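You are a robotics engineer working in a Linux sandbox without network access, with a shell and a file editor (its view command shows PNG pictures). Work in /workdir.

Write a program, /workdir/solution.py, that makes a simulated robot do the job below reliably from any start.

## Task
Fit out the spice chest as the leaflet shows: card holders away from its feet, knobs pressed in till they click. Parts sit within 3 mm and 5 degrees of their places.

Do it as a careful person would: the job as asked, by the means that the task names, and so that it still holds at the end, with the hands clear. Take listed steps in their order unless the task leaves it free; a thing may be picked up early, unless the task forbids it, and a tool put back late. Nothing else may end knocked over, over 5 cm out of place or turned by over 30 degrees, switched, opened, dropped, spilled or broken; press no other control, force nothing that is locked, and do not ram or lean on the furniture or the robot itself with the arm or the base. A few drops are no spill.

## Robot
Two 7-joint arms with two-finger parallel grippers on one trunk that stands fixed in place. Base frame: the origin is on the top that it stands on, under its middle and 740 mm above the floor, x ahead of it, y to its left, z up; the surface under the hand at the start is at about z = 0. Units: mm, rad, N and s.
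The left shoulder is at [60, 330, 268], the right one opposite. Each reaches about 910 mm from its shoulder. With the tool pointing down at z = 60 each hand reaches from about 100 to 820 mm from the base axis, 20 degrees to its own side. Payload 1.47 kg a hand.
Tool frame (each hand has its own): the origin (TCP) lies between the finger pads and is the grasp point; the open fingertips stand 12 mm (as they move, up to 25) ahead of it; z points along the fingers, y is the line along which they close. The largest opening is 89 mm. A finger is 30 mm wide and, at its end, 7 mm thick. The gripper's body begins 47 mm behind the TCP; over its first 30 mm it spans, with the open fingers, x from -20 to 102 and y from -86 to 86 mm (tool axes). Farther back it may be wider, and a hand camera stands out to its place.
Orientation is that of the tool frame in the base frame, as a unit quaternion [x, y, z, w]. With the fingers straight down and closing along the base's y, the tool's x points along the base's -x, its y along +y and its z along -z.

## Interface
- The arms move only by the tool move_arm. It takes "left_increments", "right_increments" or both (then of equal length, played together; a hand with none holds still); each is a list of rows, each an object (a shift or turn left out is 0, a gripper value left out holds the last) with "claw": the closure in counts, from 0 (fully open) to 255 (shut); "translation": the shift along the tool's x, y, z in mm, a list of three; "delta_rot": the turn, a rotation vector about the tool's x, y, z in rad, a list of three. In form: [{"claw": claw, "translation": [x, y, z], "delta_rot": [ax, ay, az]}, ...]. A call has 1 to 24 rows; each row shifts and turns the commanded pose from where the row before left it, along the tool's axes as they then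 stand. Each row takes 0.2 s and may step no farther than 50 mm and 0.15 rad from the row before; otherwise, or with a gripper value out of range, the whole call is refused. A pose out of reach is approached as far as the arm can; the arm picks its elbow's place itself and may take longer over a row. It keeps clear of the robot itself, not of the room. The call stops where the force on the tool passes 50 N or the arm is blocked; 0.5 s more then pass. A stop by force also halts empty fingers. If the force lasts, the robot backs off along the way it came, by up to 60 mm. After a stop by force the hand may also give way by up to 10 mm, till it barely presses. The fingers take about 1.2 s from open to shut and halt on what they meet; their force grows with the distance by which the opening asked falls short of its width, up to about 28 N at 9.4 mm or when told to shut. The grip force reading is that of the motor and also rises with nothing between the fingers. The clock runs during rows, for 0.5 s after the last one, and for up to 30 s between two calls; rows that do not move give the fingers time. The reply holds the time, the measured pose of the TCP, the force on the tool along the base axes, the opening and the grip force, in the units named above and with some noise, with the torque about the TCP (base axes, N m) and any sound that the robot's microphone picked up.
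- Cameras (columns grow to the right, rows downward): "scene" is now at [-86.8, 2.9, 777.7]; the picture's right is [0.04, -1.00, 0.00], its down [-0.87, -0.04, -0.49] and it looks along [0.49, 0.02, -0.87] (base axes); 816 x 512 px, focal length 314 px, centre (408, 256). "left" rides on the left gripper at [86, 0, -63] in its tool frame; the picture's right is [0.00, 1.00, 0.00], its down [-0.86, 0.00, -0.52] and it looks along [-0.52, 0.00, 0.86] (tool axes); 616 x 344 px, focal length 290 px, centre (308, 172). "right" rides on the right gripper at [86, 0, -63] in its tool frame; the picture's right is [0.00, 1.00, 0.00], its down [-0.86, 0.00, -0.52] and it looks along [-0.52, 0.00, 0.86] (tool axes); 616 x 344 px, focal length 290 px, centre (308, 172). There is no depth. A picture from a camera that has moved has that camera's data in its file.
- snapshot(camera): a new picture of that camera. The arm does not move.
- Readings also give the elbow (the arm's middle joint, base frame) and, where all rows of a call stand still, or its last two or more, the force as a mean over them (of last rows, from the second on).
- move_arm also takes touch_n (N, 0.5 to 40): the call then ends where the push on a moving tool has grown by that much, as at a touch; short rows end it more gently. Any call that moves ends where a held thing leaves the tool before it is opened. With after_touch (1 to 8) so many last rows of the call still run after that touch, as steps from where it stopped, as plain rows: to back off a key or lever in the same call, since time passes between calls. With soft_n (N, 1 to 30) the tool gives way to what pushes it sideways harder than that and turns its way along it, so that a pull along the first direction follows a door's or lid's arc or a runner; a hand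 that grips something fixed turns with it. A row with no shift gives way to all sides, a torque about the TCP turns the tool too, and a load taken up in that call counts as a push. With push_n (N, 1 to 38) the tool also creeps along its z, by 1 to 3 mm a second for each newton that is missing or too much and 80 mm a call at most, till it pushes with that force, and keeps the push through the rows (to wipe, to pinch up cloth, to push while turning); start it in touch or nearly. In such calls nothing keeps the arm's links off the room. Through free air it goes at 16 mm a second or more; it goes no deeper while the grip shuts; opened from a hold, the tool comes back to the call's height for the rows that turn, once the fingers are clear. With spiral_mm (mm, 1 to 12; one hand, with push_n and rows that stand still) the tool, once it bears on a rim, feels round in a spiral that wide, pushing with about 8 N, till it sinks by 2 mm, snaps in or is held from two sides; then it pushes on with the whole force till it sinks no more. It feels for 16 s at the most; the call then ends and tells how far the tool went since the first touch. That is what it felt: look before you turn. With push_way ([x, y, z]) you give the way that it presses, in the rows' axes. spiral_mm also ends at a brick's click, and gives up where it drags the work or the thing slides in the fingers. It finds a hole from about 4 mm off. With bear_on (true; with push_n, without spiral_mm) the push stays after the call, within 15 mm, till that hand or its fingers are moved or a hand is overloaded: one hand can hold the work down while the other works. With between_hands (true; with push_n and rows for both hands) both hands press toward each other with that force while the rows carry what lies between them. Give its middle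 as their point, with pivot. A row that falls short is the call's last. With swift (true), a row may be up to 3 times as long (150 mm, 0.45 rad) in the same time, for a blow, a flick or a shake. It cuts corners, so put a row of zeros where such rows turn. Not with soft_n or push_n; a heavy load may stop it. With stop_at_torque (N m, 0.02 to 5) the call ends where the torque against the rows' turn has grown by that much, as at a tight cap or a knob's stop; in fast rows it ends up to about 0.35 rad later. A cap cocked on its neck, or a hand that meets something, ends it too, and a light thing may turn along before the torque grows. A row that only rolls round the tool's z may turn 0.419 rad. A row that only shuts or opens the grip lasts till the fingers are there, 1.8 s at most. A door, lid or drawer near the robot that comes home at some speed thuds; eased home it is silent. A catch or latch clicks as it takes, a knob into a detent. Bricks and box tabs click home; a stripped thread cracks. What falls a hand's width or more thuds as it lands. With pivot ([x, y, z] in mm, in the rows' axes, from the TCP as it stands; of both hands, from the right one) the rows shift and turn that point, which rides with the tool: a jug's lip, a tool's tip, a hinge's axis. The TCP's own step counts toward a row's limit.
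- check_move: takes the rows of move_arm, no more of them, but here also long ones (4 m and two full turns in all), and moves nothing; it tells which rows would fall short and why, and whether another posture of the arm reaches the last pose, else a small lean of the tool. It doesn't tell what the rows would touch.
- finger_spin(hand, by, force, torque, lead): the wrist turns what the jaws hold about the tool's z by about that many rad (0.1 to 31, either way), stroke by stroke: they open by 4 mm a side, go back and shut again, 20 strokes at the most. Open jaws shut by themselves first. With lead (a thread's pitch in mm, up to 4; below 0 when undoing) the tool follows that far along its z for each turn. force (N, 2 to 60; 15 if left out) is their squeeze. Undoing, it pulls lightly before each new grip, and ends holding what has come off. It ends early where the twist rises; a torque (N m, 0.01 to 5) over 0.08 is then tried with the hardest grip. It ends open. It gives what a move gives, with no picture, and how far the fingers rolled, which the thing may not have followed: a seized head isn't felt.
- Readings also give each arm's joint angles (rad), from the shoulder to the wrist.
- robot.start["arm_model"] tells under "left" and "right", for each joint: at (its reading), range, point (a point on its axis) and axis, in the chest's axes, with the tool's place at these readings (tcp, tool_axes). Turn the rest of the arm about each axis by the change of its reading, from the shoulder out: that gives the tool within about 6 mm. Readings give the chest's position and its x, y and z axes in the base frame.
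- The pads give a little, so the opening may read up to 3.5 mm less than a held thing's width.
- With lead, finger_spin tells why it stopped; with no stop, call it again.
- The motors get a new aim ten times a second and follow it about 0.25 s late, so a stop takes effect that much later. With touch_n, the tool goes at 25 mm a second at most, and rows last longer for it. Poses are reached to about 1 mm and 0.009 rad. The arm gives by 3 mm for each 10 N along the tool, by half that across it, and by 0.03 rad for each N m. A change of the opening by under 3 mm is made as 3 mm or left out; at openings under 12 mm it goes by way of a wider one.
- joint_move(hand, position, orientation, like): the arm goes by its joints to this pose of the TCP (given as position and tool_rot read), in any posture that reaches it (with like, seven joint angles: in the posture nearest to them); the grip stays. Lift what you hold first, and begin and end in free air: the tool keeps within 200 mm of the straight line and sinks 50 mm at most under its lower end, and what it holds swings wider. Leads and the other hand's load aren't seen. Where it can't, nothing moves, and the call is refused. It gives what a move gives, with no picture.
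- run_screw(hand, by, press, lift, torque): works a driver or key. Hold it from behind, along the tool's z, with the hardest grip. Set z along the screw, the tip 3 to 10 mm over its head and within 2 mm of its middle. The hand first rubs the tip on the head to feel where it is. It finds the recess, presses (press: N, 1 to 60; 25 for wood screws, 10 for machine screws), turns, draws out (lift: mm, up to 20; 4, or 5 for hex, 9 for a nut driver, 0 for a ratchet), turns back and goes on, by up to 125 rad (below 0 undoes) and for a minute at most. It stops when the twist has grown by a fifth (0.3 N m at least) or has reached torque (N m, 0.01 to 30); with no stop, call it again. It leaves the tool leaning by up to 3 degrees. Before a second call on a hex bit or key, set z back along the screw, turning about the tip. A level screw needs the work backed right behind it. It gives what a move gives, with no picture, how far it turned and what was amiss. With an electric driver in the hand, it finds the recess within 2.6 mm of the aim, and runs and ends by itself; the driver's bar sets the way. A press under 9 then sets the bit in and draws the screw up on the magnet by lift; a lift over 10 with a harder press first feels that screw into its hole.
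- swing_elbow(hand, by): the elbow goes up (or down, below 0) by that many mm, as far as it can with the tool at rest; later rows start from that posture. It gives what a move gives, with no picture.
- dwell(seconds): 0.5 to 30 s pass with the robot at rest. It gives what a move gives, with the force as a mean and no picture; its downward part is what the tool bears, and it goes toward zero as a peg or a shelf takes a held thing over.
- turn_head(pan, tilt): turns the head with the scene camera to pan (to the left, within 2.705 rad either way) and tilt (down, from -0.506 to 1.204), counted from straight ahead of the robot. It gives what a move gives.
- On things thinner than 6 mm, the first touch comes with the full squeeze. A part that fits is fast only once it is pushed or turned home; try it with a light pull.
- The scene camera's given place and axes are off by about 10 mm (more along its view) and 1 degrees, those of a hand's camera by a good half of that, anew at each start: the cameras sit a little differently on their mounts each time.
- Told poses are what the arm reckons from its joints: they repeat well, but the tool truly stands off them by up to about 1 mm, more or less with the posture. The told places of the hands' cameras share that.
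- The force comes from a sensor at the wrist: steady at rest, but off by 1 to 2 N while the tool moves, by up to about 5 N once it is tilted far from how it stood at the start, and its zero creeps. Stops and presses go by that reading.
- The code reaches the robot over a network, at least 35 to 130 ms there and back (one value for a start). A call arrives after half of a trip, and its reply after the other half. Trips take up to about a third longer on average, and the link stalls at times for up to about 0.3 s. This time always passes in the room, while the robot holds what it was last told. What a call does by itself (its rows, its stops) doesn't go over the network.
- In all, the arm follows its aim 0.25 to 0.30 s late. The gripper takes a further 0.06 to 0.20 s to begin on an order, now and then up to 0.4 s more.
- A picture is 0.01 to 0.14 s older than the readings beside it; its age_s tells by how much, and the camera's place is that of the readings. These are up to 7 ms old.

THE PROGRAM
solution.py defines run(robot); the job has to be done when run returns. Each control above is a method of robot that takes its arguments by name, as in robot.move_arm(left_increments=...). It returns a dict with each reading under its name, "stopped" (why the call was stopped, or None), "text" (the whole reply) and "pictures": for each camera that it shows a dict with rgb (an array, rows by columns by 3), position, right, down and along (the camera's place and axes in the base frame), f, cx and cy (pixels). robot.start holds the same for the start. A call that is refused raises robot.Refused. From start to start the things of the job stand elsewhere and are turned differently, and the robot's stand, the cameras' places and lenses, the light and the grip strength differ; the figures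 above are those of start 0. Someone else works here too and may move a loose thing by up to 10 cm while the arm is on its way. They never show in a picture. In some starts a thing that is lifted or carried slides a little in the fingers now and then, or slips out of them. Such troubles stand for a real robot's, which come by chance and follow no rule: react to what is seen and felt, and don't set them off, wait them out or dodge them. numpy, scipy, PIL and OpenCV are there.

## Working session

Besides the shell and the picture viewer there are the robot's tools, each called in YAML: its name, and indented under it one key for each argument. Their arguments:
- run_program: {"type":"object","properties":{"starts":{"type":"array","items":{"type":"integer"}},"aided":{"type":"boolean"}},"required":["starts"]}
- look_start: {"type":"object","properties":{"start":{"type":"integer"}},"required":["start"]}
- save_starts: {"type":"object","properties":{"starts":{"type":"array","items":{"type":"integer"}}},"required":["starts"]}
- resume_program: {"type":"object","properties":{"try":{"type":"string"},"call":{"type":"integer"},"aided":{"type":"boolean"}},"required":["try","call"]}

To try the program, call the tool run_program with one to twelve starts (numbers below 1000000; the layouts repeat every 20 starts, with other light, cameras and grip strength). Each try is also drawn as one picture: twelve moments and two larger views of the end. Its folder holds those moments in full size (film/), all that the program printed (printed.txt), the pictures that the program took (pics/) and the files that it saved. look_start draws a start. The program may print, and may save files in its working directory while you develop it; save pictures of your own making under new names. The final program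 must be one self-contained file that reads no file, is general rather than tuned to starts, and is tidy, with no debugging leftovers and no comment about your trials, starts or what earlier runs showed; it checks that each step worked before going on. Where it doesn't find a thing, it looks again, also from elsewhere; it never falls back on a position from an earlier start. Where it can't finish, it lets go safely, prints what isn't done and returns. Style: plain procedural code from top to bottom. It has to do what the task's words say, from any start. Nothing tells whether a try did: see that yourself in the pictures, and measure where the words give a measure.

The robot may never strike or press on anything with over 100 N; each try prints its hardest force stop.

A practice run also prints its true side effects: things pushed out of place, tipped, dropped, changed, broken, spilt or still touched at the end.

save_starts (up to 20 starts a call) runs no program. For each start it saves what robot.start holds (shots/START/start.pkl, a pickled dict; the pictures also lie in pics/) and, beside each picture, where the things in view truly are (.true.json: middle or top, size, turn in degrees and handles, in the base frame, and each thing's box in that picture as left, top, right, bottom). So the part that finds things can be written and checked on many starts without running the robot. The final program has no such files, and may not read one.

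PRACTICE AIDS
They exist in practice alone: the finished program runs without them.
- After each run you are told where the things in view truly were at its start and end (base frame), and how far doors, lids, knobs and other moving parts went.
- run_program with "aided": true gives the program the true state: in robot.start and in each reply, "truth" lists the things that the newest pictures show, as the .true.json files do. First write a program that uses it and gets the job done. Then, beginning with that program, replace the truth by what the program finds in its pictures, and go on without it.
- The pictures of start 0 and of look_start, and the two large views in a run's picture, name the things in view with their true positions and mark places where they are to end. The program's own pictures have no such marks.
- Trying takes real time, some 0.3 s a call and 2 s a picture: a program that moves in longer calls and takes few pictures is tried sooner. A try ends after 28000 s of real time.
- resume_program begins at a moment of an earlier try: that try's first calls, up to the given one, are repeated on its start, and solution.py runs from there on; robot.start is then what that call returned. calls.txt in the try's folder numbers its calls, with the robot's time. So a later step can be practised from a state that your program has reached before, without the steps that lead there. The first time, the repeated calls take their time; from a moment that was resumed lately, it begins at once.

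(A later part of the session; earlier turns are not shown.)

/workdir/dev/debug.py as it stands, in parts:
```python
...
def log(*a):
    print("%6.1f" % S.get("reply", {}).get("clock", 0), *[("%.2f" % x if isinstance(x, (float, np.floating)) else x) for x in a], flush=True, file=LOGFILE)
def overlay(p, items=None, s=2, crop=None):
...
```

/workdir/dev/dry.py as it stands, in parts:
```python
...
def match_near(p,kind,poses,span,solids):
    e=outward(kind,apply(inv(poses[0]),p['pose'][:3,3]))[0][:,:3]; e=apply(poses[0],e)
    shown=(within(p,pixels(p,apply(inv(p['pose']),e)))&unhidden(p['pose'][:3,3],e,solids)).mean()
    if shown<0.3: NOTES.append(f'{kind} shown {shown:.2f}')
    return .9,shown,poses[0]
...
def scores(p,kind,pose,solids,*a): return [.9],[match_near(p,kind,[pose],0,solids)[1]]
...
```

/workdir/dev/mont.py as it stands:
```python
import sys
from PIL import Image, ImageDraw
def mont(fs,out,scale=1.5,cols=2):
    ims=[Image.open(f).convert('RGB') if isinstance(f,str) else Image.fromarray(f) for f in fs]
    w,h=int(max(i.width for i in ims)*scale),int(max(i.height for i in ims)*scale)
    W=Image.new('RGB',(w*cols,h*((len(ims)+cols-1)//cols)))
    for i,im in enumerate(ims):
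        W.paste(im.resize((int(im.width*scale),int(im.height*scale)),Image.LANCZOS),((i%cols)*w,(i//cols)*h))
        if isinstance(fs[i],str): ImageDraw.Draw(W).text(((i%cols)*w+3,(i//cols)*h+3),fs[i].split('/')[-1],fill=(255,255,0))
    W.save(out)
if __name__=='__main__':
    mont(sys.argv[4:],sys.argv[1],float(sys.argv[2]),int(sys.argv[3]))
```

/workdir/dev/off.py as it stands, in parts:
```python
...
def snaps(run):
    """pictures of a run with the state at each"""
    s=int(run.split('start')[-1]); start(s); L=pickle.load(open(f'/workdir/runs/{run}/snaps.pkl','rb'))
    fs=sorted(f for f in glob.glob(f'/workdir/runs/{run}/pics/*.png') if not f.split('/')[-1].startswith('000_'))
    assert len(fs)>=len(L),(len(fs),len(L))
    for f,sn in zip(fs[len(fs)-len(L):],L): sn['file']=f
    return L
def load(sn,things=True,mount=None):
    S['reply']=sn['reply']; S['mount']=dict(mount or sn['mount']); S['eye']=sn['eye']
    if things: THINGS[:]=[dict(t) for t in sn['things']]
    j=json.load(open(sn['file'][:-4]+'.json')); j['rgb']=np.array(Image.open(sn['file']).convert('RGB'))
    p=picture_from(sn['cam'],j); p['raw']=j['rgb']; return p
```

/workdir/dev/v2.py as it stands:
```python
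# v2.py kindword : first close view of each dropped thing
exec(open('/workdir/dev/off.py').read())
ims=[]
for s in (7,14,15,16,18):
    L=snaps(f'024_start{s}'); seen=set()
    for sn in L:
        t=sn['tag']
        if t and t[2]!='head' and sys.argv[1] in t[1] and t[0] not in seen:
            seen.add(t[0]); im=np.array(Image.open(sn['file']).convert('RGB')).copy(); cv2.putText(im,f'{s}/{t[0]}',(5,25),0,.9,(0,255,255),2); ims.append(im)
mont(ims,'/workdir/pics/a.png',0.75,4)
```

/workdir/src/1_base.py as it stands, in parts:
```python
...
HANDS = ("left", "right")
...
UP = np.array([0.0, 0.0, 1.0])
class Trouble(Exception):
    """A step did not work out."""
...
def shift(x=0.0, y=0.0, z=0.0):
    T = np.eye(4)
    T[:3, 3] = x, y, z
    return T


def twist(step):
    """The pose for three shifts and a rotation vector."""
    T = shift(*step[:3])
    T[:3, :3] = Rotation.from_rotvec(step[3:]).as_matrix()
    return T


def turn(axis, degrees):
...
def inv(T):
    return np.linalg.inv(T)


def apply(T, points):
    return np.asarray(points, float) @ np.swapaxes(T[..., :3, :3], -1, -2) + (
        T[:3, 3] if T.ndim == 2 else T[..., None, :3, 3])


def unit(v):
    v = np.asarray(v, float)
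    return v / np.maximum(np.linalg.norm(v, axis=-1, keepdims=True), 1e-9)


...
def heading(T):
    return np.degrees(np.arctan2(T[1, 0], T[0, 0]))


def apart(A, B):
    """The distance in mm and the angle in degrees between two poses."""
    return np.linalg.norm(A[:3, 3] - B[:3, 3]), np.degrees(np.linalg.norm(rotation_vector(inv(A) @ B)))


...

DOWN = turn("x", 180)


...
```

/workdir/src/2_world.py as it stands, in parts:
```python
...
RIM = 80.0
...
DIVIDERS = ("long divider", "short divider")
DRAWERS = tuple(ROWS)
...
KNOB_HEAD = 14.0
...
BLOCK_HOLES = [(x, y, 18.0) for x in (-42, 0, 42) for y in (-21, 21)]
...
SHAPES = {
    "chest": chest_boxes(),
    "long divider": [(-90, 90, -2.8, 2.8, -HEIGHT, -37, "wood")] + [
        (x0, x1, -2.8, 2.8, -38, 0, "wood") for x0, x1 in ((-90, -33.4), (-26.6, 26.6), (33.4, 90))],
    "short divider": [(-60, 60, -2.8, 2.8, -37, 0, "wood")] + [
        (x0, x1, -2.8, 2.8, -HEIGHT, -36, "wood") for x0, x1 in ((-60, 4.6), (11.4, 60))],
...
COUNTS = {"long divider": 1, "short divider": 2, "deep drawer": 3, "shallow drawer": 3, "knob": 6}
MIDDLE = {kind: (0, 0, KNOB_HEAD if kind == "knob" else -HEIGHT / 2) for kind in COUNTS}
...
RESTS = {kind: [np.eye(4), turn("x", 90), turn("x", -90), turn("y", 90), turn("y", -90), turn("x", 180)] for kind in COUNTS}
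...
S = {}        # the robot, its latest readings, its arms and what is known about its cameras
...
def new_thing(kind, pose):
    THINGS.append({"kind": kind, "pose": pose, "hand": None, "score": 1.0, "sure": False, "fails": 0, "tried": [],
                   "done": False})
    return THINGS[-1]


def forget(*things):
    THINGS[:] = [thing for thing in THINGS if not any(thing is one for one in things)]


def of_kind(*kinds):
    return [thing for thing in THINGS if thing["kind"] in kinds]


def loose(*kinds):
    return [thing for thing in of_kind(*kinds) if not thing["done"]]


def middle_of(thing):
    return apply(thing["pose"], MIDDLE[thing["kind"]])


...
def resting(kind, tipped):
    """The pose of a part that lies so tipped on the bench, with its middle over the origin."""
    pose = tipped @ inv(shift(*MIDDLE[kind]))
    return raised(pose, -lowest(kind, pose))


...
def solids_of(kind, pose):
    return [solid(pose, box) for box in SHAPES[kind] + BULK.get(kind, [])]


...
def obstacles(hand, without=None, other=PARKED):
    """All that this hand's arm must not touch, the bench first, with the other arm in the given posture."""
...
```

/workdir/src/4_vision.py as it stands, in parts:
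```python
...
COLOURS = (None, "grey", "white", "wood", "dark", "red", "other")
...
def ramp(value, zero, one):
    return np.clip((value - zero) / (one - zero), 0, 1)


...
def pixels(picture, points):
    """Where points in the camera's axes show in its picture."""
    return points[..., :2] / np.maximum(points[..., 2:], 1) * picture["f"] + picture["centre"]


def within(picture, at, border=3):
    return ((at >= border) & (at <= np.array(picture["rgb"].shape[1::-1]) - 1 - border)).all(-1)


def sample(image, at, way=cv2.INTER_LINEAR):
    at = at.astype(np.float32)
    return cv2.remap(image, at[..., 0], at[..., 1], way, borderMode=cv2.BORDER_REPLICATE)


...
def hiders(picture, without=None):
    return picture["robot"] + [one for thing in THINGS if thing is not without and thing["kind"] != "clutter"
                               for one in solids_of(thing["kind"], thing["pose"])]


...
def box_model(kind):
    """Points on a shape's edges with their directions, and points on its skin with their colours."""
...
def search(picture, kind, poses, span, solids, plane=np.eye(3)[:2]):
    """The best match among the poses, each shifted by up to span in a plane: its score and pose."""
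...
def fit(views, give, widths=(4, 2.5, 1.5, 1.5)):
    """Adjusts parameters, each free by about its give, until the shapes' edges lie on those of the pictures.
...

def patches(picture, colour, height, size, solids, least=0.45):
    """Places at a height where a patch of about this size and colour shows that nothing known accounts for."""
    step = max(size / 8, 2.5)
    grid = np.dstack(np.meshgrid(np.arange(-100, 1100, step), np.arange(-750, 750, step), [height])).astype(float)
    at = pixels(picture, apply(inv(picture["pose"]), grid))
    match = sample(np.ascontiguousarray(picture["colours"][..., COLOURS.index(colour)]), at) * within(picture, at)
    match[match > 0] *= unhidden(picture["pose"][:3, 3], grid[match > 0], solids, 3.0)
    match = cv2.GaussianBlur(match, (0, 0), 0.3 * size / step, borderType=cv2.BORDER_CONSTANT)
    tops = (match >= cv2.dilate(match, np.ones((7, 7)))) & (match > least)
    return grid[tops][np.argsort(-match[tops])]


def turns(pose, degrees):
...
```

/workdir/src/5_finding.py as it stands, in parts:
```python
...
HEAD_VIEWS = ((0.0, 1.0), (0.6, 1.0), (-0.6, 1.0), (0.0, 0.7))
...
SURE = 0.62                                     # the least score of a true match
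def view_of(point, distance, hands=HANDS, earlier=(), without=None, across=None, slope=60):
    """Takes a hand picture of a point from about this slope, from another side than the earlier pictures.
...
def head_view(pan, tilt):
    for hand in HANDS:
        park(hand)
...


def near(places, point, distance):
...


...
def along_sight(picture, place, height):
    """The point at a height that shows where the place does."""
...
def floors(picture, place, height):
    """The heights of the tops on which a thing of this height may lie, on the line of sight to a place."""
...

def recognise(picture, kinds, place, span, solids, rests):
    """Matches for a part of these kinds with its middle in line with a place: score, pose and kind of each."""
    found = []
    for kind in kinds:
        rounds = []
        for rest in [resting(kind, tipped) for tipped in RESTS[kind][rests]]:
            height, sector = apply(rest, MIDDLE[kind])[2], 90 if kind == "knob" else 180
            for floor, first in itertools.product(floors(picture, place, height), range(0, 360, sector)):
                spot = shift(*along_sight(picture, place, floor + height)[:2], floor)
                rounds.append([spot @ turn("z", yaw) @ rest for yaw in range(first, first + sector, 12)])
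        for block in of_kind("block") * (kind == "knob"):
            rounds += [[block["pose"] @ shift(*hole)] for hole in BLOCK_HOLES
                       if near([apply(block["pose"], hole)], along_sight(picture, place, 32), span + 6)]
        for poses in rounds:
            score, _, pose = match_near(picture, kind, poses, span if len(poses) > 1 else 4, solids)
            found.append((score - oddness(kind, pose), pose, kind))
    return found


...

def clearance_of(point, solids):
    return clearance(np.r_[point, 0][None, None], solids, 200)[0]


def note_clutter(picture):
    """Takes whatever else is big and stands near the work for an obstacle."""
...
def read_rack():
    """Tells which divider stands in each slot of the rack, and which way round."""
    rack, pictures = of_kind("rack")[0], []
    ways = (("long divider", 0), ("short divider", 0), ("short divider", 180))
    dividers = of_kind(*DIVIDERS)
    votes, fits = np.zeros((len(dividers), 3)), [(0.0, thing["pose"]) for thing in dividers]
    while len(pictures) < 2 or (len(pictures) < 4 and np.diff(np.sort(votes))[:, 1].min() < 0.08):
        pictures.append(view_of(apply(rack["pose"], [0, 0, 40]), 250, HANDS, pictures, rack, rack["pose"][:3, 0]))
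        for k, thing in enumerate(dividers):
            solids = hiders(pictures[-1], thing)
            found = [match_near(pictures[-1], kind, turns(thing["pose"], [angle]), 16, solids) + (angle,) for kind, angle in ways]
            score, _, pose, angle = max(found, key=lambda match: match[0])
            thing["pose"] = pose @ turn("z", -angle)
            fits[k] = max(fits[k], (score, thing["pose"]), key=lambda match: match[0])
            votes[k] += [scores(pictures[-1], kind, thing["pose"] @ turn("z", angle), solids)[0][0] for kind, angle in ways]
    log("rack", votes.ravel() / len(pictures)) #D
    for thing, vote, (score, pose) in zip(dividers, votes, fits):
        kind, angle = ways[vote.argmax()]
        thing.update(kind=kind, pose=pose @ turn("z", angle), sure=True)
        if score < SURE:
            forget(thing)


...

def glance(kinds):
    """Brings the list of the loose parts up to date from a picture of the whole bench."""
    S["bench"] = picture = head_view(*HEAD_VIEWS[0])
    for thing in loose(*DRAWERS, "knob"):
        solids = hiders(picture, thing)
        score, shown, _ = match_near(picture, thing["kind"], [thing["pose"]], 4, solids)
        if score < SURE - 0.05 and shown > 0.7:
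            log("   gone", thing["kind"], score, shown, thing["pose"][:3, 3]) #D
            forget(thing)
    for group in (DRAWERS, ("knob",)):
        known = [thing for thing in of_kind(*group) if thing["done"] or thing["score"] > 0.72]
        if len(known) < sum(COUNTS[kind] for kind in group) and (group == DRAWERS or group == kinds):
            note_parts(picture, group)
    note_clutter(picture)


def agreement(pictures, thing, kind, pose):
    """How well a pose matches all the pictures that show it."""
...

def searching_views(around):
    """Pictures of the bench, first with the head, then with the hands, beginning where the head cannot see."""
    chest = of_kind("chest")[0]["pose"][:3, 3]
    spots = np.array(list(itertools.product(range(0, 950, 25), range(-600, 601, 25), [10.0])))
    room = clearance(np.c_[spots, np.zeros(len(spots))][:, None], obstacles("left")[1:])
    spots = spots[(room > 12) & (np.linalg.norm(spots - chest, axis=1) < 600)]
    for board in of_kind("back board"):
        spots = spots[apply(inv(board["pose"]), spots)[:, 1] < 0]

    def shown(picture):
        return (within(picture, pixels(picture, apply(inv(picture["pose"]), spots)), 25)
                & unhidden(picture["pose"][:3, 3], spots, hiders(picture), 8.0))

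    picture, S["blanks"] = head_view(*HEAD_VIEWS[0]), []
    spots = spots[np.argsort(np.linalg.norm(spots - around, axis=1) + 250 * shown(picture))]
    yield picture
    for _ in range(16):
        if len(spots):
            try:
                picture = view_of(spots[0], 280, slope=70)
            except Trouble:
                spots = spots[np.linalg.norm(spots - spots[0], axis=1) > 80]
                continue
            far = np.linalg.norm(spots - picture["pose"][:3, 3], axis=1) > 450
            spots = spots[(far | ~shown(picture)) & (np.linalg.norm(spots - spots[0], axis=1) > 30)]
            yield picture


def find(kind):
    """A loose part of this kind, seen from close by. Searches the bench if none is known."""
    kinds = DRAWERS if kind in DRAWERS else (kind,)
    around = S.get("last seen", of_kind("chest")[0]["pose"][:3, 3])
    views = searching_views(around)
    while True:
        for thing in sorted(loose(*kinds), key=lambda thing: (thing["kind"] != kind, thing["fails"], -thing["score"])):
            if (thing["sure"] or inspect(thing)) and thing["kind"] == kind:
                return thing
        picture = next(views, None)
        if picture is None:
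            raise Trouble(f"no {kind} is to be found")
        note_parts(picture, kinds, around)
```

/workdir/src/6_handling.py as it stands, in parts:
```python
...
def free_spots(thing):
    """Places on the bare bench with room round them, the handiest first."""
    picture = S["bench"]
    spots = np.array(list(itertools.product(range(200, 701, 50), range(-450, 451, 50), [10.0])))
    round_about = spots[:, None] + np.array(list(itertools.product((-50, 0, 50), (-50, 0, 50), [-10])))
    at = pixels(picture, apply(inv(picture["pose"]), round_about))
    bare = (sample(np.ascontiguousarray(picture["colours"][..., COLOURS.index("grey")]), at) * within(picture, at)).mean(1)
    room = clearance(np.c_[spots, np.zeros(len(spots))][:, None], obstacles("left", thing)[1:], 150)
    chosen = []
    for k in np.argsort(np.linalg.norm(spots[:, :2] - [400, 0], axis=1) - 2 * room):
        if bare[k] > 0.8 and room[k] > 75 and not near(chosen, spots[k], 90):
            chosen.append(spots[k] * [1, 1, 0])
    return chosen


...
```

View /workdir/pics/a.png

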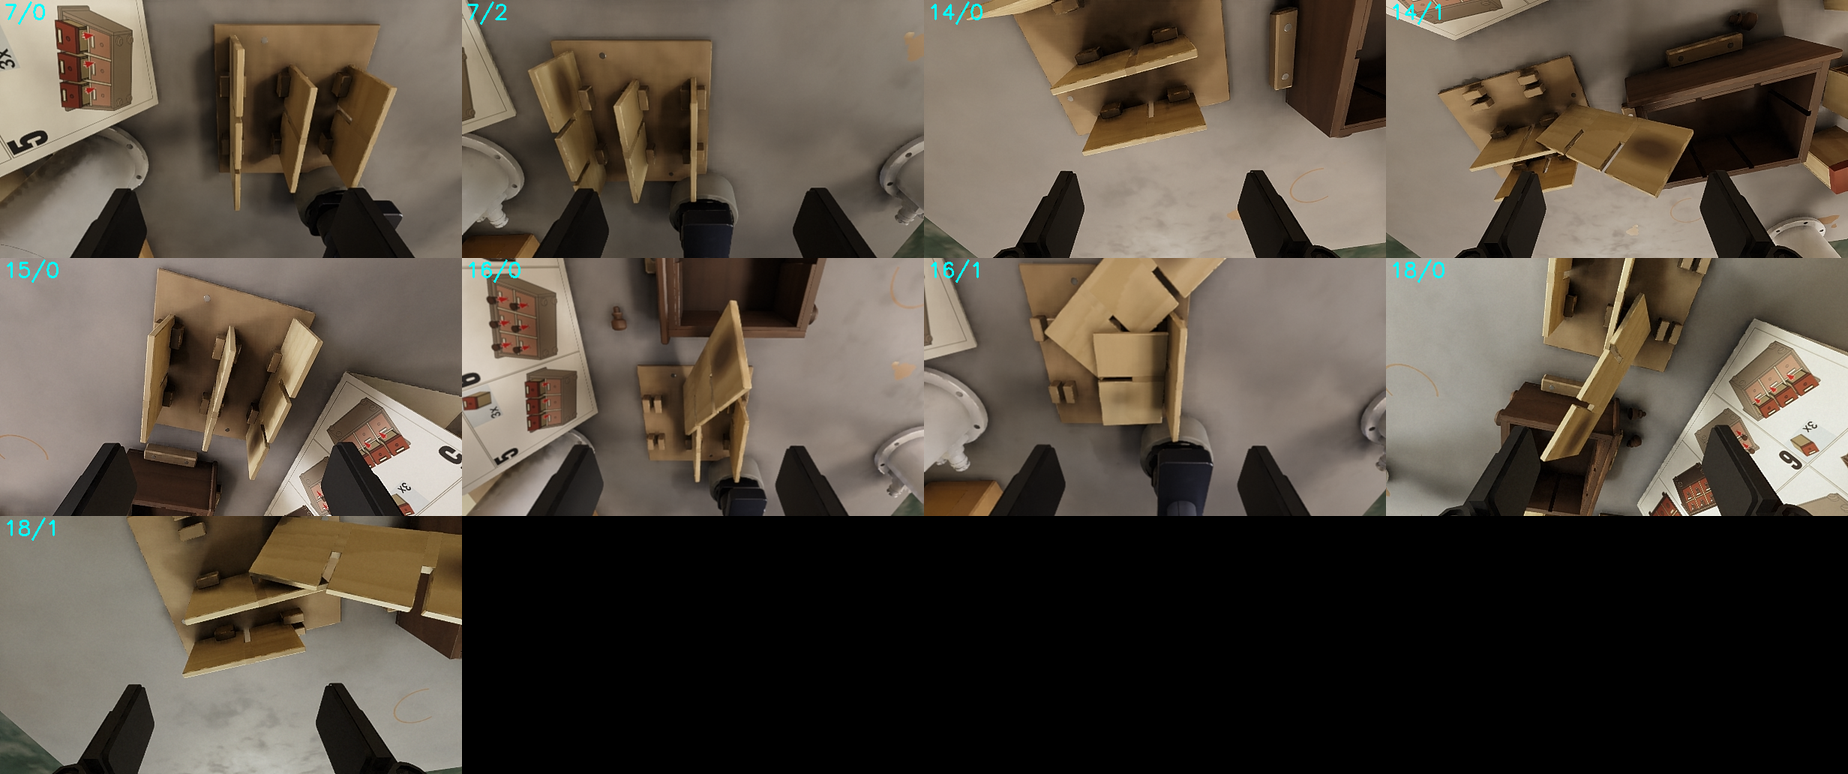

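```bash
cd /workdir && for f in $(grep -l "left the tool" runs/0*/log.txt); do echo == $f; grep -n "PLAN\|left the tool\|gripped" $f | awk '/gripped/{n++; g=$0} /PLAN/{p=$0} /left the tool/{print n, p; print g; print $0}' | cut -c1-200; done; ls runs | grep "start2$\|start0$" | tr '\n' ' '; grep "PLAN deep\|PLAN shallow" runs/0{17,18,19,20,21,22}_start2/log.txt 2>/dev/null | cut -c1-170; python3 dev/v2.py drawer
```

```text
== runs/017_start2/log.txt
10 140: 439.7 PLAN shallow drawer left True 0.62
142: 450.9    gripped 52.90 [-0.02  0.15  0.85]
143: 452.5    stop: stopped in row 4 (left hand): the held thing left the tool; the commanded pose is now the measured one
== runs/022_start0/log.txt
16 266:1008.8 PLAN knob left True 1.08 [535.04  87.82   6.85] -> [389.62 162.56  80.  ] lean 38 width 19.00
269:1030.3    gripped 18.40 [-1.06  0.16  0.29]
270:1031.8    STOP: stopped in row 4 (left hand): the held thing left the tool; the commanded pose is now the measured one
== runs/023_start11/log.txt
7 103: 426.4 PLAN deep drawer left True 1.64 [768.43 363.74  74.  ] -> [459.94  14.27  80.  ] lean 15 width 53.00
105: 443.6    gripped 52.80 [-0.35  0.12  0.16]
106: 445.5    STOP: stopped in row 4 (left hand): the held thing left the tool; the commanded pose is now the measured one
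== runs/023_start2/log.txt
6 97: 374.7 PLAN deep drawer left False 5.40 [847.88 215.11  74.  ] -> [ 400. -200.   74.] lean 30 width 53.00
99: 387.3    gripped 52.90 [0.24 0.   0.41]
100: 389.0    STOP: stopped in row 4 (left hand): the held thing left the tool; the commanded pose is now the measured one
== runs/023_start6/log.txt
16 238:1046.7 PLAN knob left False 4.52 [507.24  44.77   6.85] -> [ 236.42 -150.      6.85] lean 0 width 19.00
241:1065.6    gripped 18.50 [ 0.06  0.32 -0.71]
242:1069.5    STOP: stopped (left hand): the held thing left the tool; the commanded pose is now the measured one
== runs/024_start15/log.txt
4 
44: 271.6    gripped 53.30 [0.05 0.3  0.38]
45: 273.1    STOP: stopped in row 4 (right hand): the held thing left the tool; the commanded pose is now the measured one
003_start0 004_start0 005_start0 006_start0 007_start0 008_start0 009_start0 010_start0 011_start0 012_start0 013_start0 014_start0 015_start0 015_start2 016_start0 016_start2 017_start0 017_start2 018_start0 019_start0 020_start0 021_start0 022_start0 022_start2 023_start2 runs/017_start2/log.txt: 245.1 PLAN deep drawer left True 0.44
runs/017_start2/log.txt: 284.1 PLAN deep drawer left True 0.44
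runs/017_start2/log.txt: 321.5 PLAN deep drawer left False 5.39
runs/017_start2/log.txt: 350.1 PLAN deep drawer left True 0.44
runs/017_start2/log.txt: 382.2 PLAN shallow drawer left False 5.39
runs/017_start2/log.txt: 409.4 PLAN shallow drawer left True 0.44
runs/017_start2/log.txt: 439.7 PLAN shallow drawer left True 0.62
```

View /workdir/pics/a.png

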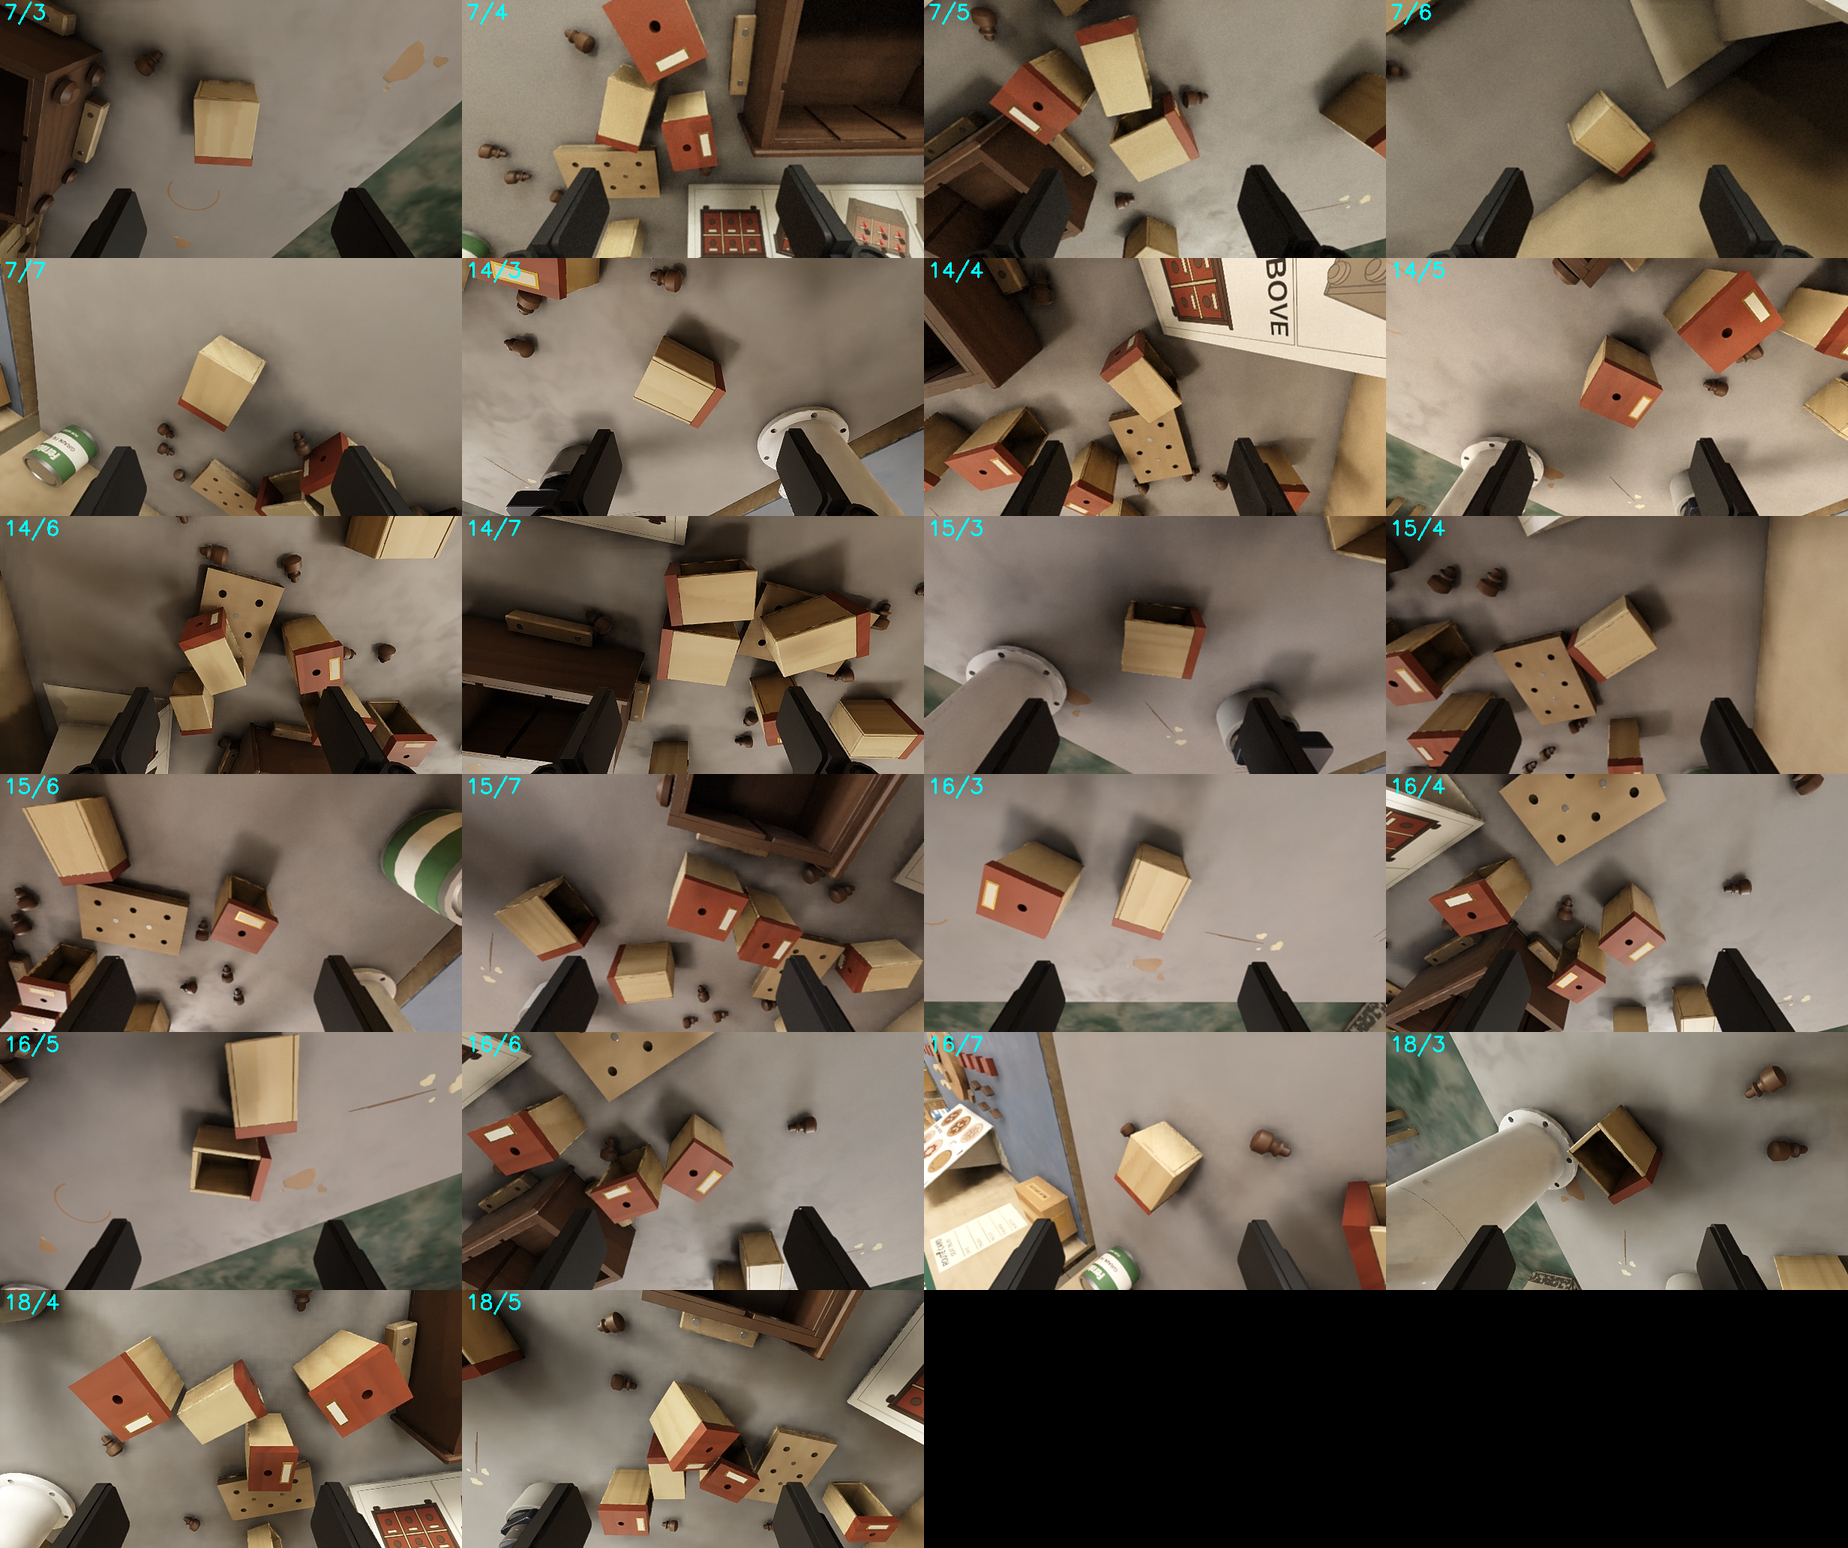

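```bash
cd /workdir && cat > dev/ed.py <<'E'
def sub(p,old,new,n=1):
    p='/workdir/src/'+[f for f in __import__('os').listdir('/workdir/src') if f.startswith(str(p))][0]
    s=open(p).read(); assert s.count(old)>=1,(p,old); s=s.replace(old,new) if n==0 else s.replace(old,new,n); open(p,'w').write(s)
def between(p,a,b,new):
    p='/workdir/src/'+[f for f in __import__('os').listdir('/workdir/src') if f.startswith(str(p))][0]
    s=open(p).read(); i=s.index(a); j=s.index(b,i+1) if b else len(s); open(p,'w').write(s[:i]+new+s[j:])
E
python3 - <<'E'
exec(open('/workdir/dev/ed.py').read())
between(4,'def unhidden(','def hiders(','''def first_hit(eye, points, solids, grow=0.0):
    """At what share of the way from the eye to each point the first solid lies."""
    hit = np.full(len(points), np.inf)
    if not len(points):
        return hit
    middle = points.mean(0)
    spread = np.linalg.norm(points - middle, axis=1).max()
    sight = np.linspace(eye, middle, 12)
    for into, half, radius in solids:
        half = half + radius + grow - 0.05
        if np.linalg.norm(np.maximum(np.abs(apply(into, sight)) - half, 0), axis=1).min() < spread + 50:
            start = apply(into, eye)
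            way = apply(into, points) - start + 1e-9
            one, other = (-half - start) / way, (half - start) / way
            enter, leave = np.minimum(one, other).max(1), np.maximum(one, other).min(1)
            hit = np.where((enter < leave) & (leave >= 0), np.minimum(hit, enter), hit)
    return hit


def unhidden(eye, points, solids, grow=0.0):
    """Which points the eye sees past the solids."""
    return first_hit(eye, points, solids, grow) > 1


''')
s=open('/workdir/src/4_vision.py').read()
s+='''

def rough_judge(picture, kind, solids):
    """A quick and forgiving score for many poses at once, as a function of the poses and of the blur in pixels."""
    grid = np.dstack(np.meshgrid(*(np.arange(1, size + 1, 3) for size in picture["rgb"].shape[1::-1])))
    rays = np.c_[(grid.reshape(-1, 2) - picture["centre"]) / picture["f"], np.ones(grid[..., 0].size)]
    depth = 1000 * first_hit(picture["pose"][:3, 3], apply(picture["pose"], 1000 * rays), solids, 2.0).reshape(grid.shape[:2])
    strength, gaps = picture["slopes"] @ [1, 0, 1], []
    for angle in np.arange(12) * np.pi / 12:
        across = picture["slopes"] @ [np.sin(angle) ** 2, -np.sin(angle) * np.cos(angle), np.cos(angle) ** 2]
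        edge = cv2.morphologyEx(np.uint8((strength > 0.3) & (across > 0.94 * strength)), cv2.MORPH_OPEN, np.ones((2, 2)))
        gaps.append(cv2.distanceTransform(1 - edge, cv2.DIST_L2, 3))
    gaps, parts = np.dstack(gaps), [np.random.default_rng(0).permutation(part)[:count] for part, count in zip(box_model(kind), (70, 50))]
    low, high = (np.array([box[first:6:2] for box in SHAPES[kind]]) for first in (0, 1))
    middle, half = (low.min(0) + high.max(0)) / 2, (high.max(0) - low.min(0)) / 2

    def judge(poses, blur):
        seen, total = inv(picture["pose"]) @ poses, 1
        for part in parts:
            side = np.where(np.abs(part[:, :3] - middle) > half - 2.6, np.sign(part[:, :3] - middle), 0)
            facing = ((inv(seen)[:, None, :3, 3] - part[:, :3]) * side > 0).any(2)
            points = apply(seen, part[:, :3])
            at = pixels(picture, points)
            inside = within(picture, at)
            column, row = np.where(inside, np.moveaxis(at, 2, 0) + 0.5, 0).astype(int)
            if part.shape[1] == 6:
                along = pixels(picture, apply(seen, part[:, :3] + part[:, 3:])) - at
                way = np.round(np.arctan2(along[..., 1], along[..., 0]) * 12 / np.pi).astype(int) % 12
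                match = 1 / (1 + (gaps[row, column, way] / blur) ** 2)
            else:
                match = picture["colours"][row, column, part[:, 3].astype(int)]
            match = np.where(inside & (points[..., 2] < depth[row // 3, column // 3]), match, 0.35)
            total *= 0.05 + (match * facing).sum(1) / (facing.sum(1) + 1)
        return total

    return judge


def tumbled(pictures, screens, kind, place):
    """Poses that match the pictures for a part that lies propped any way near a place, by a narrowing random search."""
    judges = [rough_judge(picture, kind, solids) for picture, solids in zip(pictures, screens)]
    chance, centring = np.random.default_rng(0), shift(*-np.array(MIDDLE[kind]))

    def rated(middles, spins, blur):
        poses = np.tile(np.eye(4), (len(middles), 1, 1))
        poses[:, :3, :3], poses[:, :3, 3] = Rotation.from_quat(spins).as_matrix(), middles
        return np.prod([judge(poses @ centring, blur) for judge in judges], 0)

    middles = np.c_[place[:2] + chance.normal(0, 35, (20000, 2)), chance.triangular(0, 30, 140, 20000)]
    spins = unit(chance.normal(size=(20000, 4)))
    for keep, steps, stride, blur in ((1000, 15, 10, 12), (300, 40, 6, 8), (80, 80, 3, 5), (12, 100, 1, 3)):
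        merit = rated(middles, spins, blur)
        best = np.argsort(-merit)[:keep]
        middles, spins, merit = middles[best], spins[best], merit[best]
        for _ in range(steps):
            step = chance.normal(0, stride, (keep, 7)) * (chance.random((keep, 7)) < 0.6)
            tried = middles + step[:, :3], unit(spins + step[:, 3:] / 110)
            new = rated(*tried, blur)
            better = new > merit
            middles[better], spins[better], merit[better] = tried[0][better], tried[1][better], new[better]
    found = []
    for k in np.argsort(-merit):
        pose = shift(*middles[k]) @ twist(np.r_[0, 0, 0, Rotation.from_quat(spins[k]).as_rotvec()])
        if all(apart(pose, other)[0] > 5 for other in found):
            found.append(pose)
    poses = []
    for pose, flip in itertools.product(found[:3], (np.eye(4), turn("x", 180), turn("y", 180), turn("z", 180))):
        views = [(picture, kind, solids, lambda x, into=inv(picture["pose"]) @ pose @ flip: into @ twist(x) @ centring)
                 for picture, solids in zip(pictures, screens)]
        poses.append(pose @ flip @ twist(fit(views, np.array([4, 4, 4, 0.1, 0.1, 0.1]), (6, 4, 2.5, 1.5))[0]) @ centring)
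    return poses
'''
open('/workdir/src/4_vision.py','w').write(s)
E
cat > dev/r6.py <<'E'
# r6.py word [cases]: tumbled() on the drop pictures
exec(open('/workdir/dev/off.py').read())
ims=[]; rng=np.random.default_rng(1); NV=int(os.environ.get('NV',3))
for s in (7,14,15,16,18):
    L=snaps(f'024_start{s}')
    for n in range(8):
        sn=[x for x in L if x['tag'] and x['tag'][0]==n and x['tag'][2]!='head']
        if not sn or sys.argv[1] not in sn[0]['tag'][1] or (sys.argv[2:] and f'{s}/{n}' not in sys.argv[2:]): continue
        kind,c=sn[0]['tag'][1],np.array(sn[0]['tag'][2]); ps=[load(x) for x in sn][:NV]; t0=time.time()
        place=c+np.r_[rng.normal(0,20,2),0]
        poses=tumbled(ps,[hiders(p) for p in ps],kind,place); t1=time.time()-t0
        sc=[agreement(ps,None,kind,P) for P in poses]; P=poses[int(np.argmax(sc))]
        print(f'{s}/{n}',kind,'%.1fs'%t1,'score %.2f'%max(sc),np.array(sc),'err',apply(P,MIDDLE[kind])-c,'tilt %.0f'%np.degrees(np.arccos(P[2,2])),flush=True)
        for p in ps[:2]:
            im=overlay(p,[(kind,P)],1).copy(); cv2.putText(im,f'{s}/{n}',(5,25),0,.9,(0,255,255),2); ims.append(im)
mont(ims,'/workdir/pics/a.png',0.75,4)
E
python3 dev/r6.py divider
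```

```text
7/0 long divider 4.8s score 0.88 [0.88 0.79 0.74 0.88] err [1.49 0.31 1.03] tilt 5
7/2 short divider 4.9s score 0.88 [0.88 0.82 0.82 0.82 0.74 0.72 0.72 0.73] err [0.82 0.2  0.87] tilt 0
14/0 short divider 5.1s score 0.89 [0.89 0.82 0.8  0.81 0.76 0.76 0.73 0.73 0.68 0.63 0.63 0.73] err [1.67 1.63 0.77] tilt 0
14/1 long divider 4.9s score 0.87 [0.86 0.81 0.77 0.87] err [0.31 0.53 1.45] tilt 42
15/0 short divider 5.4s score 0.89 [0.89 0.86 0.83 0.83 0.8  0.78 0.84 0.82] err [ 0.35 -0.48  1.47] tilt 0
16/0 long divider 4.6s score 0.88 [0.88 0.83 0.81 0.88] err [0.14 0.71 1.07] tilt 38
16/1 short divider 5.0s score 0.77 [0.74 0.77 0.76 0.71 0.68 0.66 0.71 0.66 0.62 0.61 0.62 0.65] err [ 1.5  -8.89  1.98] tilt 8
18/0 long divider 4.7s score 0.89 [0.89 0.82 0.81 0.89] err [-0.63 -0.49  0.64] tilt 45
18/1 short divider 4.9s score 0.92 [0.92 0.84 0.81 0.86 0.61 0.63 0.56 0.62 0.68 0.69 0.67 0.67] err [ 0.24 -0.67  0.63] tilt 5
```

```bash
cd /workdir && (NV=2 python3 dev/r6.py divider | cut -c1-30,60- > /tmp/o1 &) ; python3 dev/r6.py drawer | sed 's/\[0[^]]*\]//'; cat /tmp/o1 | sed 's/.*err//'
```

```text
7/3 deep drawer 4.6s score 0.90  err [ 1.16 -1.25  0.39] tilt 90
7/4 shallow drawer 4.8s score 0.80  err [ 66.56 -20.09  -9.68] tilt 90
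7/5 deep drawer 4.6s score 0.84  err [-0.14 -0.32 -0.79] tilt 90
7/6 shallow drawer 4.5s score 0.90  err [-0.2  -0.36  0.16] tilt 89
7/7 deep drawer 4.7s score 0.78  err [-1.23 -2.02  1.08] tilt 90
14/3 deep drawer 4.8s score 0.87  err [ 0.5  -0.25  0.4 ] tilt 88
14/4 shallow drawer 4.6s score 0.87  err [-1.35  0.24  0.34] tilt 90
14/5 deep drawer 4.4s score 0.88  err [ 0.3  -0.15  0.01] tilt 0
14/6 shallow drawer 4.5s score 0.83  err [-0.58  0.36 -0.02] tilt 90
14/7 deep drawer 4.7s score 0.84  err [-0.81  0.94  0.1 ] tilt 90
15/3 deep drawer 4.6s score 0.84  err [ 0.41  0.64 -0.14] tilt 90
15/4 shallow drawer 4.5s score 0.89  err [ 0.36 -0.07  0.71] tilt 88
15/6 shallow drawer 4.5s score 0.88  err [0.53 0.98 0.22] tilt 0
15/7 deep drawer 4.7s score 0.87  err [-0.63  1.64  0.17] tilt 0
16/3 deep drawer 4.5s score 0.89  err [-0.34  0.84 -0.49] tilt 88
16/4 shallow drawer 4.5s score 0.86  err [-0.69 -0.95  0.34] tilt 1
16/5 deep drawer 4.8s score 0.85  err [-0.54  0.5  -0.03] tilt 90
16/6 shallow drawer 4.8s score 0.88  err [-80.17   8.96   1.23] tilt 0
16/7 deep drawer 3.7s score 0.87  err [-0.29  0.48  0.32] tilt 90
18/3 deep drawer 4.9s score 0.79  err [-0.04  0.12  0.51] tilt 90
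18/4 shallow drawer 4.2s score 0.85  err [-0.26  0.79 -0.54] tilt 90
18/5 deep drawer 4.0s score 0.88  err [-0.44 -0.19  0.4 ] tilt 32
7/0 long divider 3.5s score 0.[1.46 0.34 0.95] tilt 5
 [-1.22  0.19  1.78] tilt 0
 [ 0.53  3.93 -3.7 ] tilt 4
14/1 long divider 3.2s score 0 [0.51 0.04 1.64] tilt 42
 [0.17 0.01 0.57] tilt 0
 [0.21 0.75 1.09] tilt 38
 [24.58 -5.54 25.01] tilt 31
18/0 long divider 3.4s score 0 [-0.72 -0.45  0.56] tilt 45
 [ 0.15 -0.79  0.63] tilt 5
```

```bash
cd /workdir && python3 - <<'E'
exec(open('/workdir/dev/ed.py').read())
# ---- base
sub(1,'''DOWN = turn("x", 180)
''','''def backed(tools, distance):
    """Tool poses drawn back upward, as steeply as they can without the fingers moving sideways."""
    tools = np.array(tools)
    tools[..., :3, 3] += distance * unit(UP - tools[..., :3, 1] * tools[..., 2:3, 1])
    return tools


DOWN = turn("x", 180)
''')
# ---- world
sub(2,'''def middle_of(thing):''','''def family(kind):
    """The kinds that look alike."""
    return DRAWERS if kind in DRAWERS else (kind,)


def middle_of(thing):''')
# ---- finding
between(5,'def recognise(','def clearance_of(','''def recognise(picture, kinds, place, span, solids, rests=slice(1)):
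    """Matches for a part of these kinds at rest with its middle in line with a place: score, pose and kind of each."""
    found = []
    for kind in kinds:
        rounds = []
        for rest in [resting(kind, tipped) for tipped in RESTS[kind][rests]]:
            height, sector = apply(rest, MIDDLE[kind])[2], 90 if kind == "knob" else 180
            for floor, first in itertools.product(floors(picture, place, height), range(0, 360, sector)):
                spot = shift(*along_sight(picture, place, floor + height)[:2], floor)
                rounds.append([spot @ turn("z", yaw) @ rest for yaw in range(first, first + sector, 12)])
        for block in of_kind("block") * (kind == "knob"):
            rounds += [[block["pose"] @ shift(*hole)] for hole in BLOCK_HOLES
                       if near([apply(block["pose"], hole)], along_sight(picture, place, 32), span + 6)]
        for poses in rounds:
            score, _, pose = match_near(picture, kind, poses, span if len(poses) > 1 else 4, solids)
            found.append((score - oddness(kind, pose), pose, kind))
    return found


def oddness(kind, pose):
    """A match must be clearly better to count for a part that lies in an unusual way."""
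    return 0.08 * (pose[2, 2] < 0) if kind == "knob" else 0.05 * (pose[2, 2] < 1 - 1e-7)


def likeliest(matches):
    return max(matches, key=lambda match: match[0], default=(0.0, None, None))


def on_bench(place):
    """Whether a part can be at this place: near enough to the work, and not where the robot stands."""
    return near([place], of_kind("chest")[0]["pose"][:3, 3], 680) and clearance_of(place, obstacles("left")[1:4]) > 5


def note_parts(picture, kinds, rests=slice(1)):
    """Adds the knobs or the upright drawers that the picture shows and that are not known yet."""
    solids = hiders(picture)
    if kinds == DRAWERS:
        span, places = 14, [place - 33 * UP for place in patches(picture, "red", 70, 45, solids, 0.35)]
    else:
        span, places = 6, list(patches(picture, "dark", 10, 18, solids, 0.35))
        places += [apply(block["pose"], hole) + KNOB_HEAD * UP for block in of_kind("block") for hole in BLOCK_HOLES]
        if rests.stop is None:
            places += near(patches(picture, "dark", RIM + 10, 18, solids), of_kind("chest")[0]["pose"][:3, 3], 110)
    for place in list(filter(on_bench, places))[:30]:
        solids = hiders(picture)
        if unhidden(picture["pose"][:3, 3], place[None], solids)[0] and not near(S["blanks"], place, 2.5 * span):
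            score, pose, kind = likeliest(recognise(picture, kinds, place, span, solids, rests))
            if score > 0.55: log("   part?", kind, score, place, pose[:3, 3], pose[2, :3]) #D
            if score > SURE:
                new_thing(kind, pose)["score"] = score


''')
between(5,'def glance(','def searching_views(','''def missing(kind):
    """How many parts like this one are not accounted for."""
    return sum(COUNTS[one] for one in family(kind)) - sum(thing["done"] or thing["score"] > 0.72 for thing in of_kind(*family(kind)))


def glance(kind):
    """Brings the list of the loose parts up to date from a picture of the whole bench."""
    S["bench"] = picture = head_view(*HEAD_VIEWS[0])
    for thing in loose(*DRAWERS, "knob"):
        solids = hiders(picture, thing)
        score, shown, _ = match_near(picture, thing["kind"], [thing["pose"]], 4, solids)
        if score < SURE - 0.05 and shown > 0.7:
            log("   gone", thing["kind"], score, shown, thing["pose"][:3, 3]) #D
            forget(thing)
    if missing(DRAWERS[0]) > 0:
        note_parts(picture, DRAWERS)
    if kind == "knob" and missing(kind) > 0:
        note_parts(picture, (kind,))
    note_clutter(picture)


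def agreement(pictures, screens, kind, pose):
    """How well a pose matches all the pictures that show it."""
    return np.average([search(picture, kind, [pose], 3, solids)[0] for picture, solids in zip(pictures, screens)],
                      weights=[0.05 + scores(picture, kind, pose, solids)[1][0] for picture, solids in zip(pictures, screens)])


def inspect(thing):
    """Takes a close look at a loose part, in doubt from several sides, and corrects what is known of it."""
    kinds, place, knob = family(thing["kind"]), middle_of(thing), thing["kind"] == "knob"
    pictures, screens, found, best = [], [], [], (thing["score"], thing["pose"], thing["kind"])
    for distance in (150, 150, 180, 220) if knob else (210, 250, 250, 300):
        try:
            pictures.append(view_of(place, distance, HANDS, pictures, thing, slope=68))
        except Trouble:
            continue
        screens.append(hiders(pictures[-1], thing))
        found += recognise(pictures[-1], kinds, place, 20, screens[-1])
        if knob and likeliest(found)[0] < 0.8:
            found += recognise(pictures[-1], kinds, place, 20, screens[-1], slice(1, None))
        found = [(agreement(pictures, screens, kind, pose) - oddness(kind, pose), pose, kind)
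                 for _, pose, kind in sorted(found, key=lambda match: -match[0])[:8]]
        if not knob and len(pictures) > 1 and likeliest(found)[0] < 0.78:
            found += [(agreement(pictures, screens, kind, pose) - oddness(kind, pose), pose, kind)
                      for kind in kinds for pose in tumbled(pictures, screens, kind, place)]
        best = likeliest(found)
        log("inspect", thing["kind"], "->", best[2], best[0], best[1][:3, 3], best[1][2, :3], round(heading(best[1]))) #D
        if best[0] > (0.8, 0.76, 0)[len(pictures) - 1] or (best[0] < SURE - 0.06 and (knob or len(pictures) > 1)):
            break
    if best[0] > SURE + 0.04:
        thing.update(score=best[0], pose=best[1], kind=best[2], sure=True)
        forget(*[one for one in of_kind("clutter") if near([one["pose"][:3, 3]], middle_of(thing), 60)])
    else:
        S["blanks"].append(place)
        forget(thing)
    return thing["sure"]


def follow_up(picture, kind, places):
    """Looks closely for a missing part at places where a picture shows something that nothing known accounts for."""
    size = 10 if kind == "knob" else 30
    for place in places:
        place = along_sight(picture, place, floors(picture, place, size)[0] + size)
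        if missing(kind) > 0 and on_bench(place) and not near(S["blanks"], place, 2 * size):
            thing = new_thing(kind, shift(*place) @ inv(shift(*MIDDLE[kind])))
            thing["score"] = 0.0
            if inspect(thing):
                return


def trace(thing):
    """Looks for a part that has fallen: where the bench looks different now, and where it was taken from."""
    kind, before = thing["kind"], S["bench"]
    forget(thing)
    glance(kind)
    picture = S["bench"]
    change = ramp(np.abs(np.log((picture["rgb"] + 10) / (before["rgb"] + 10))).max(2), 0.1, 0.25)
    change *= 1 - colour_of(picture, "grey")
    solids = picture["robot"] + [one for other in loose(*COUNTS) for one in solids_of(other["kind"], other["pose"])]
    places = list(patches(picture, change, 0, 18 if kind == "knob" else 60, solids, 0.3))
    log("   changes", places) #D
    follow_up(picture, kind, places[:3] + [apply(thing["home"], MIDDLE[kind])] * (kind != "knob"))


''')
between(5,'def find(kind)',None,'''def find(kind):
    """A loose part of this kind, seen from close by. Searches the bench if none is known."""
    around = S.get("last seen", of_kind("chest")[0]["pose"][:3, 3])
    views = searching_views(around)
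    while True:
        for thing in sorted(loose(*family(kind)), key=lambda thing: (thing["kind"] != kind, thing["fails"], -thing["score"])):
            if (thing["sure"] or inspect(thing)) and thing["kind"] == kind:
                return thing
        picture = next(views, None)
        if picture is None:
            raise Trouble(f"no {kind} is to be found")
        if kind not in DIVIDERS:
            note_parts(picture, family(kind), slice(None if kind == "knob" else 1))
        if kind != "knob" and not loose(kind):
            places = patches(picture, colour_of(picture, "other"), 0, 60, hiders(picture), 0.45)
            follow_up(picture, kind, sorted(places, key=lambda place: np.linalg.norm(place - around))[:2])
''')
import re
p='/workdir/src/5_finding.py'; s=open(p).read()
s=re.sub(r'patches\(picture, ("\w+"),',r'patches(picture, colour_of(picture, \1),',s)
open(p,'w').write(s)
between(4,'def patches(','    step = max(size','''def colour_of(picture, colour):
    return np.ascontiguousarray(picture["colours"][..., COLOURS.index(colour)])


def patches(picture, mask, height, size, solids, least=0.45):
    """Places at a height where the mask shows a patch of about this size that the solids do not hide."""
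''')
sub(4,'sample(np.ascontiguousarray(picture["colours"][..., COLOURS.index(colour)]), at)','sample(mask, at)')
sub(6,'sample(np.ascontiguousarray(picture["colours"][..., COLOURS.index("grey")]), at)','sample(colour_of(picture, "grey"), at)')
sub(5,'''        if score < SURE:
            forget(thing)
''','''        S["slots"] += turns(pose, (0, 180))
        if score < SURE:
            forget(thing)
''')
E
grep -n "patches(" src/*.py
```

```text
src/4_vision.py:293:def patches(picture, mask, height, size, solids, least=0.45):
src/5_finding.py:64:        places = near(patches(picture, colour_of(picture, "dark"), 60, 130, solids), np.zeros(2), 750)[:3]
src/5_finding.py:73:        places = near(patches(picture, colour_of(picture, "wood"), height, size, solids), chest[:3, 3], 500)[:8]
src/5_finding.py:146:        span, places = 14, [place - 33 * UP for place in patches(picture, colour_of(picture, "red"), 70, 45, solids, 0.35)]
src/5_finding.py:148:        span, places = 6, list(patches(picture, colour_of(picture, "dark"), 10, 18, solids, 0.35))
src/5_finding.py:151:            places += near(patches(picture, colour_of(picture, "dark"), RIM + 10, 18, solids), of_kind("chest")[0]["pose"][:3, 3], 110)
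src/5_finding.py:168:    for place in near(patches(picture, colour_of(picture, "other"), 0, 80, hiders(picture), 0.6), of_kind("chest")[0]["pose"][:3, 3], 800):
src/5_finding.py:353:    places = list(patches(picture, change, 0, 18 if kind == "knob" else 60, solids, 0.3))
src/5_finding.py:400:            places = patches(picture, colour_of(picture, "other"), 0, 60, hiders(picture), 0.45)
```

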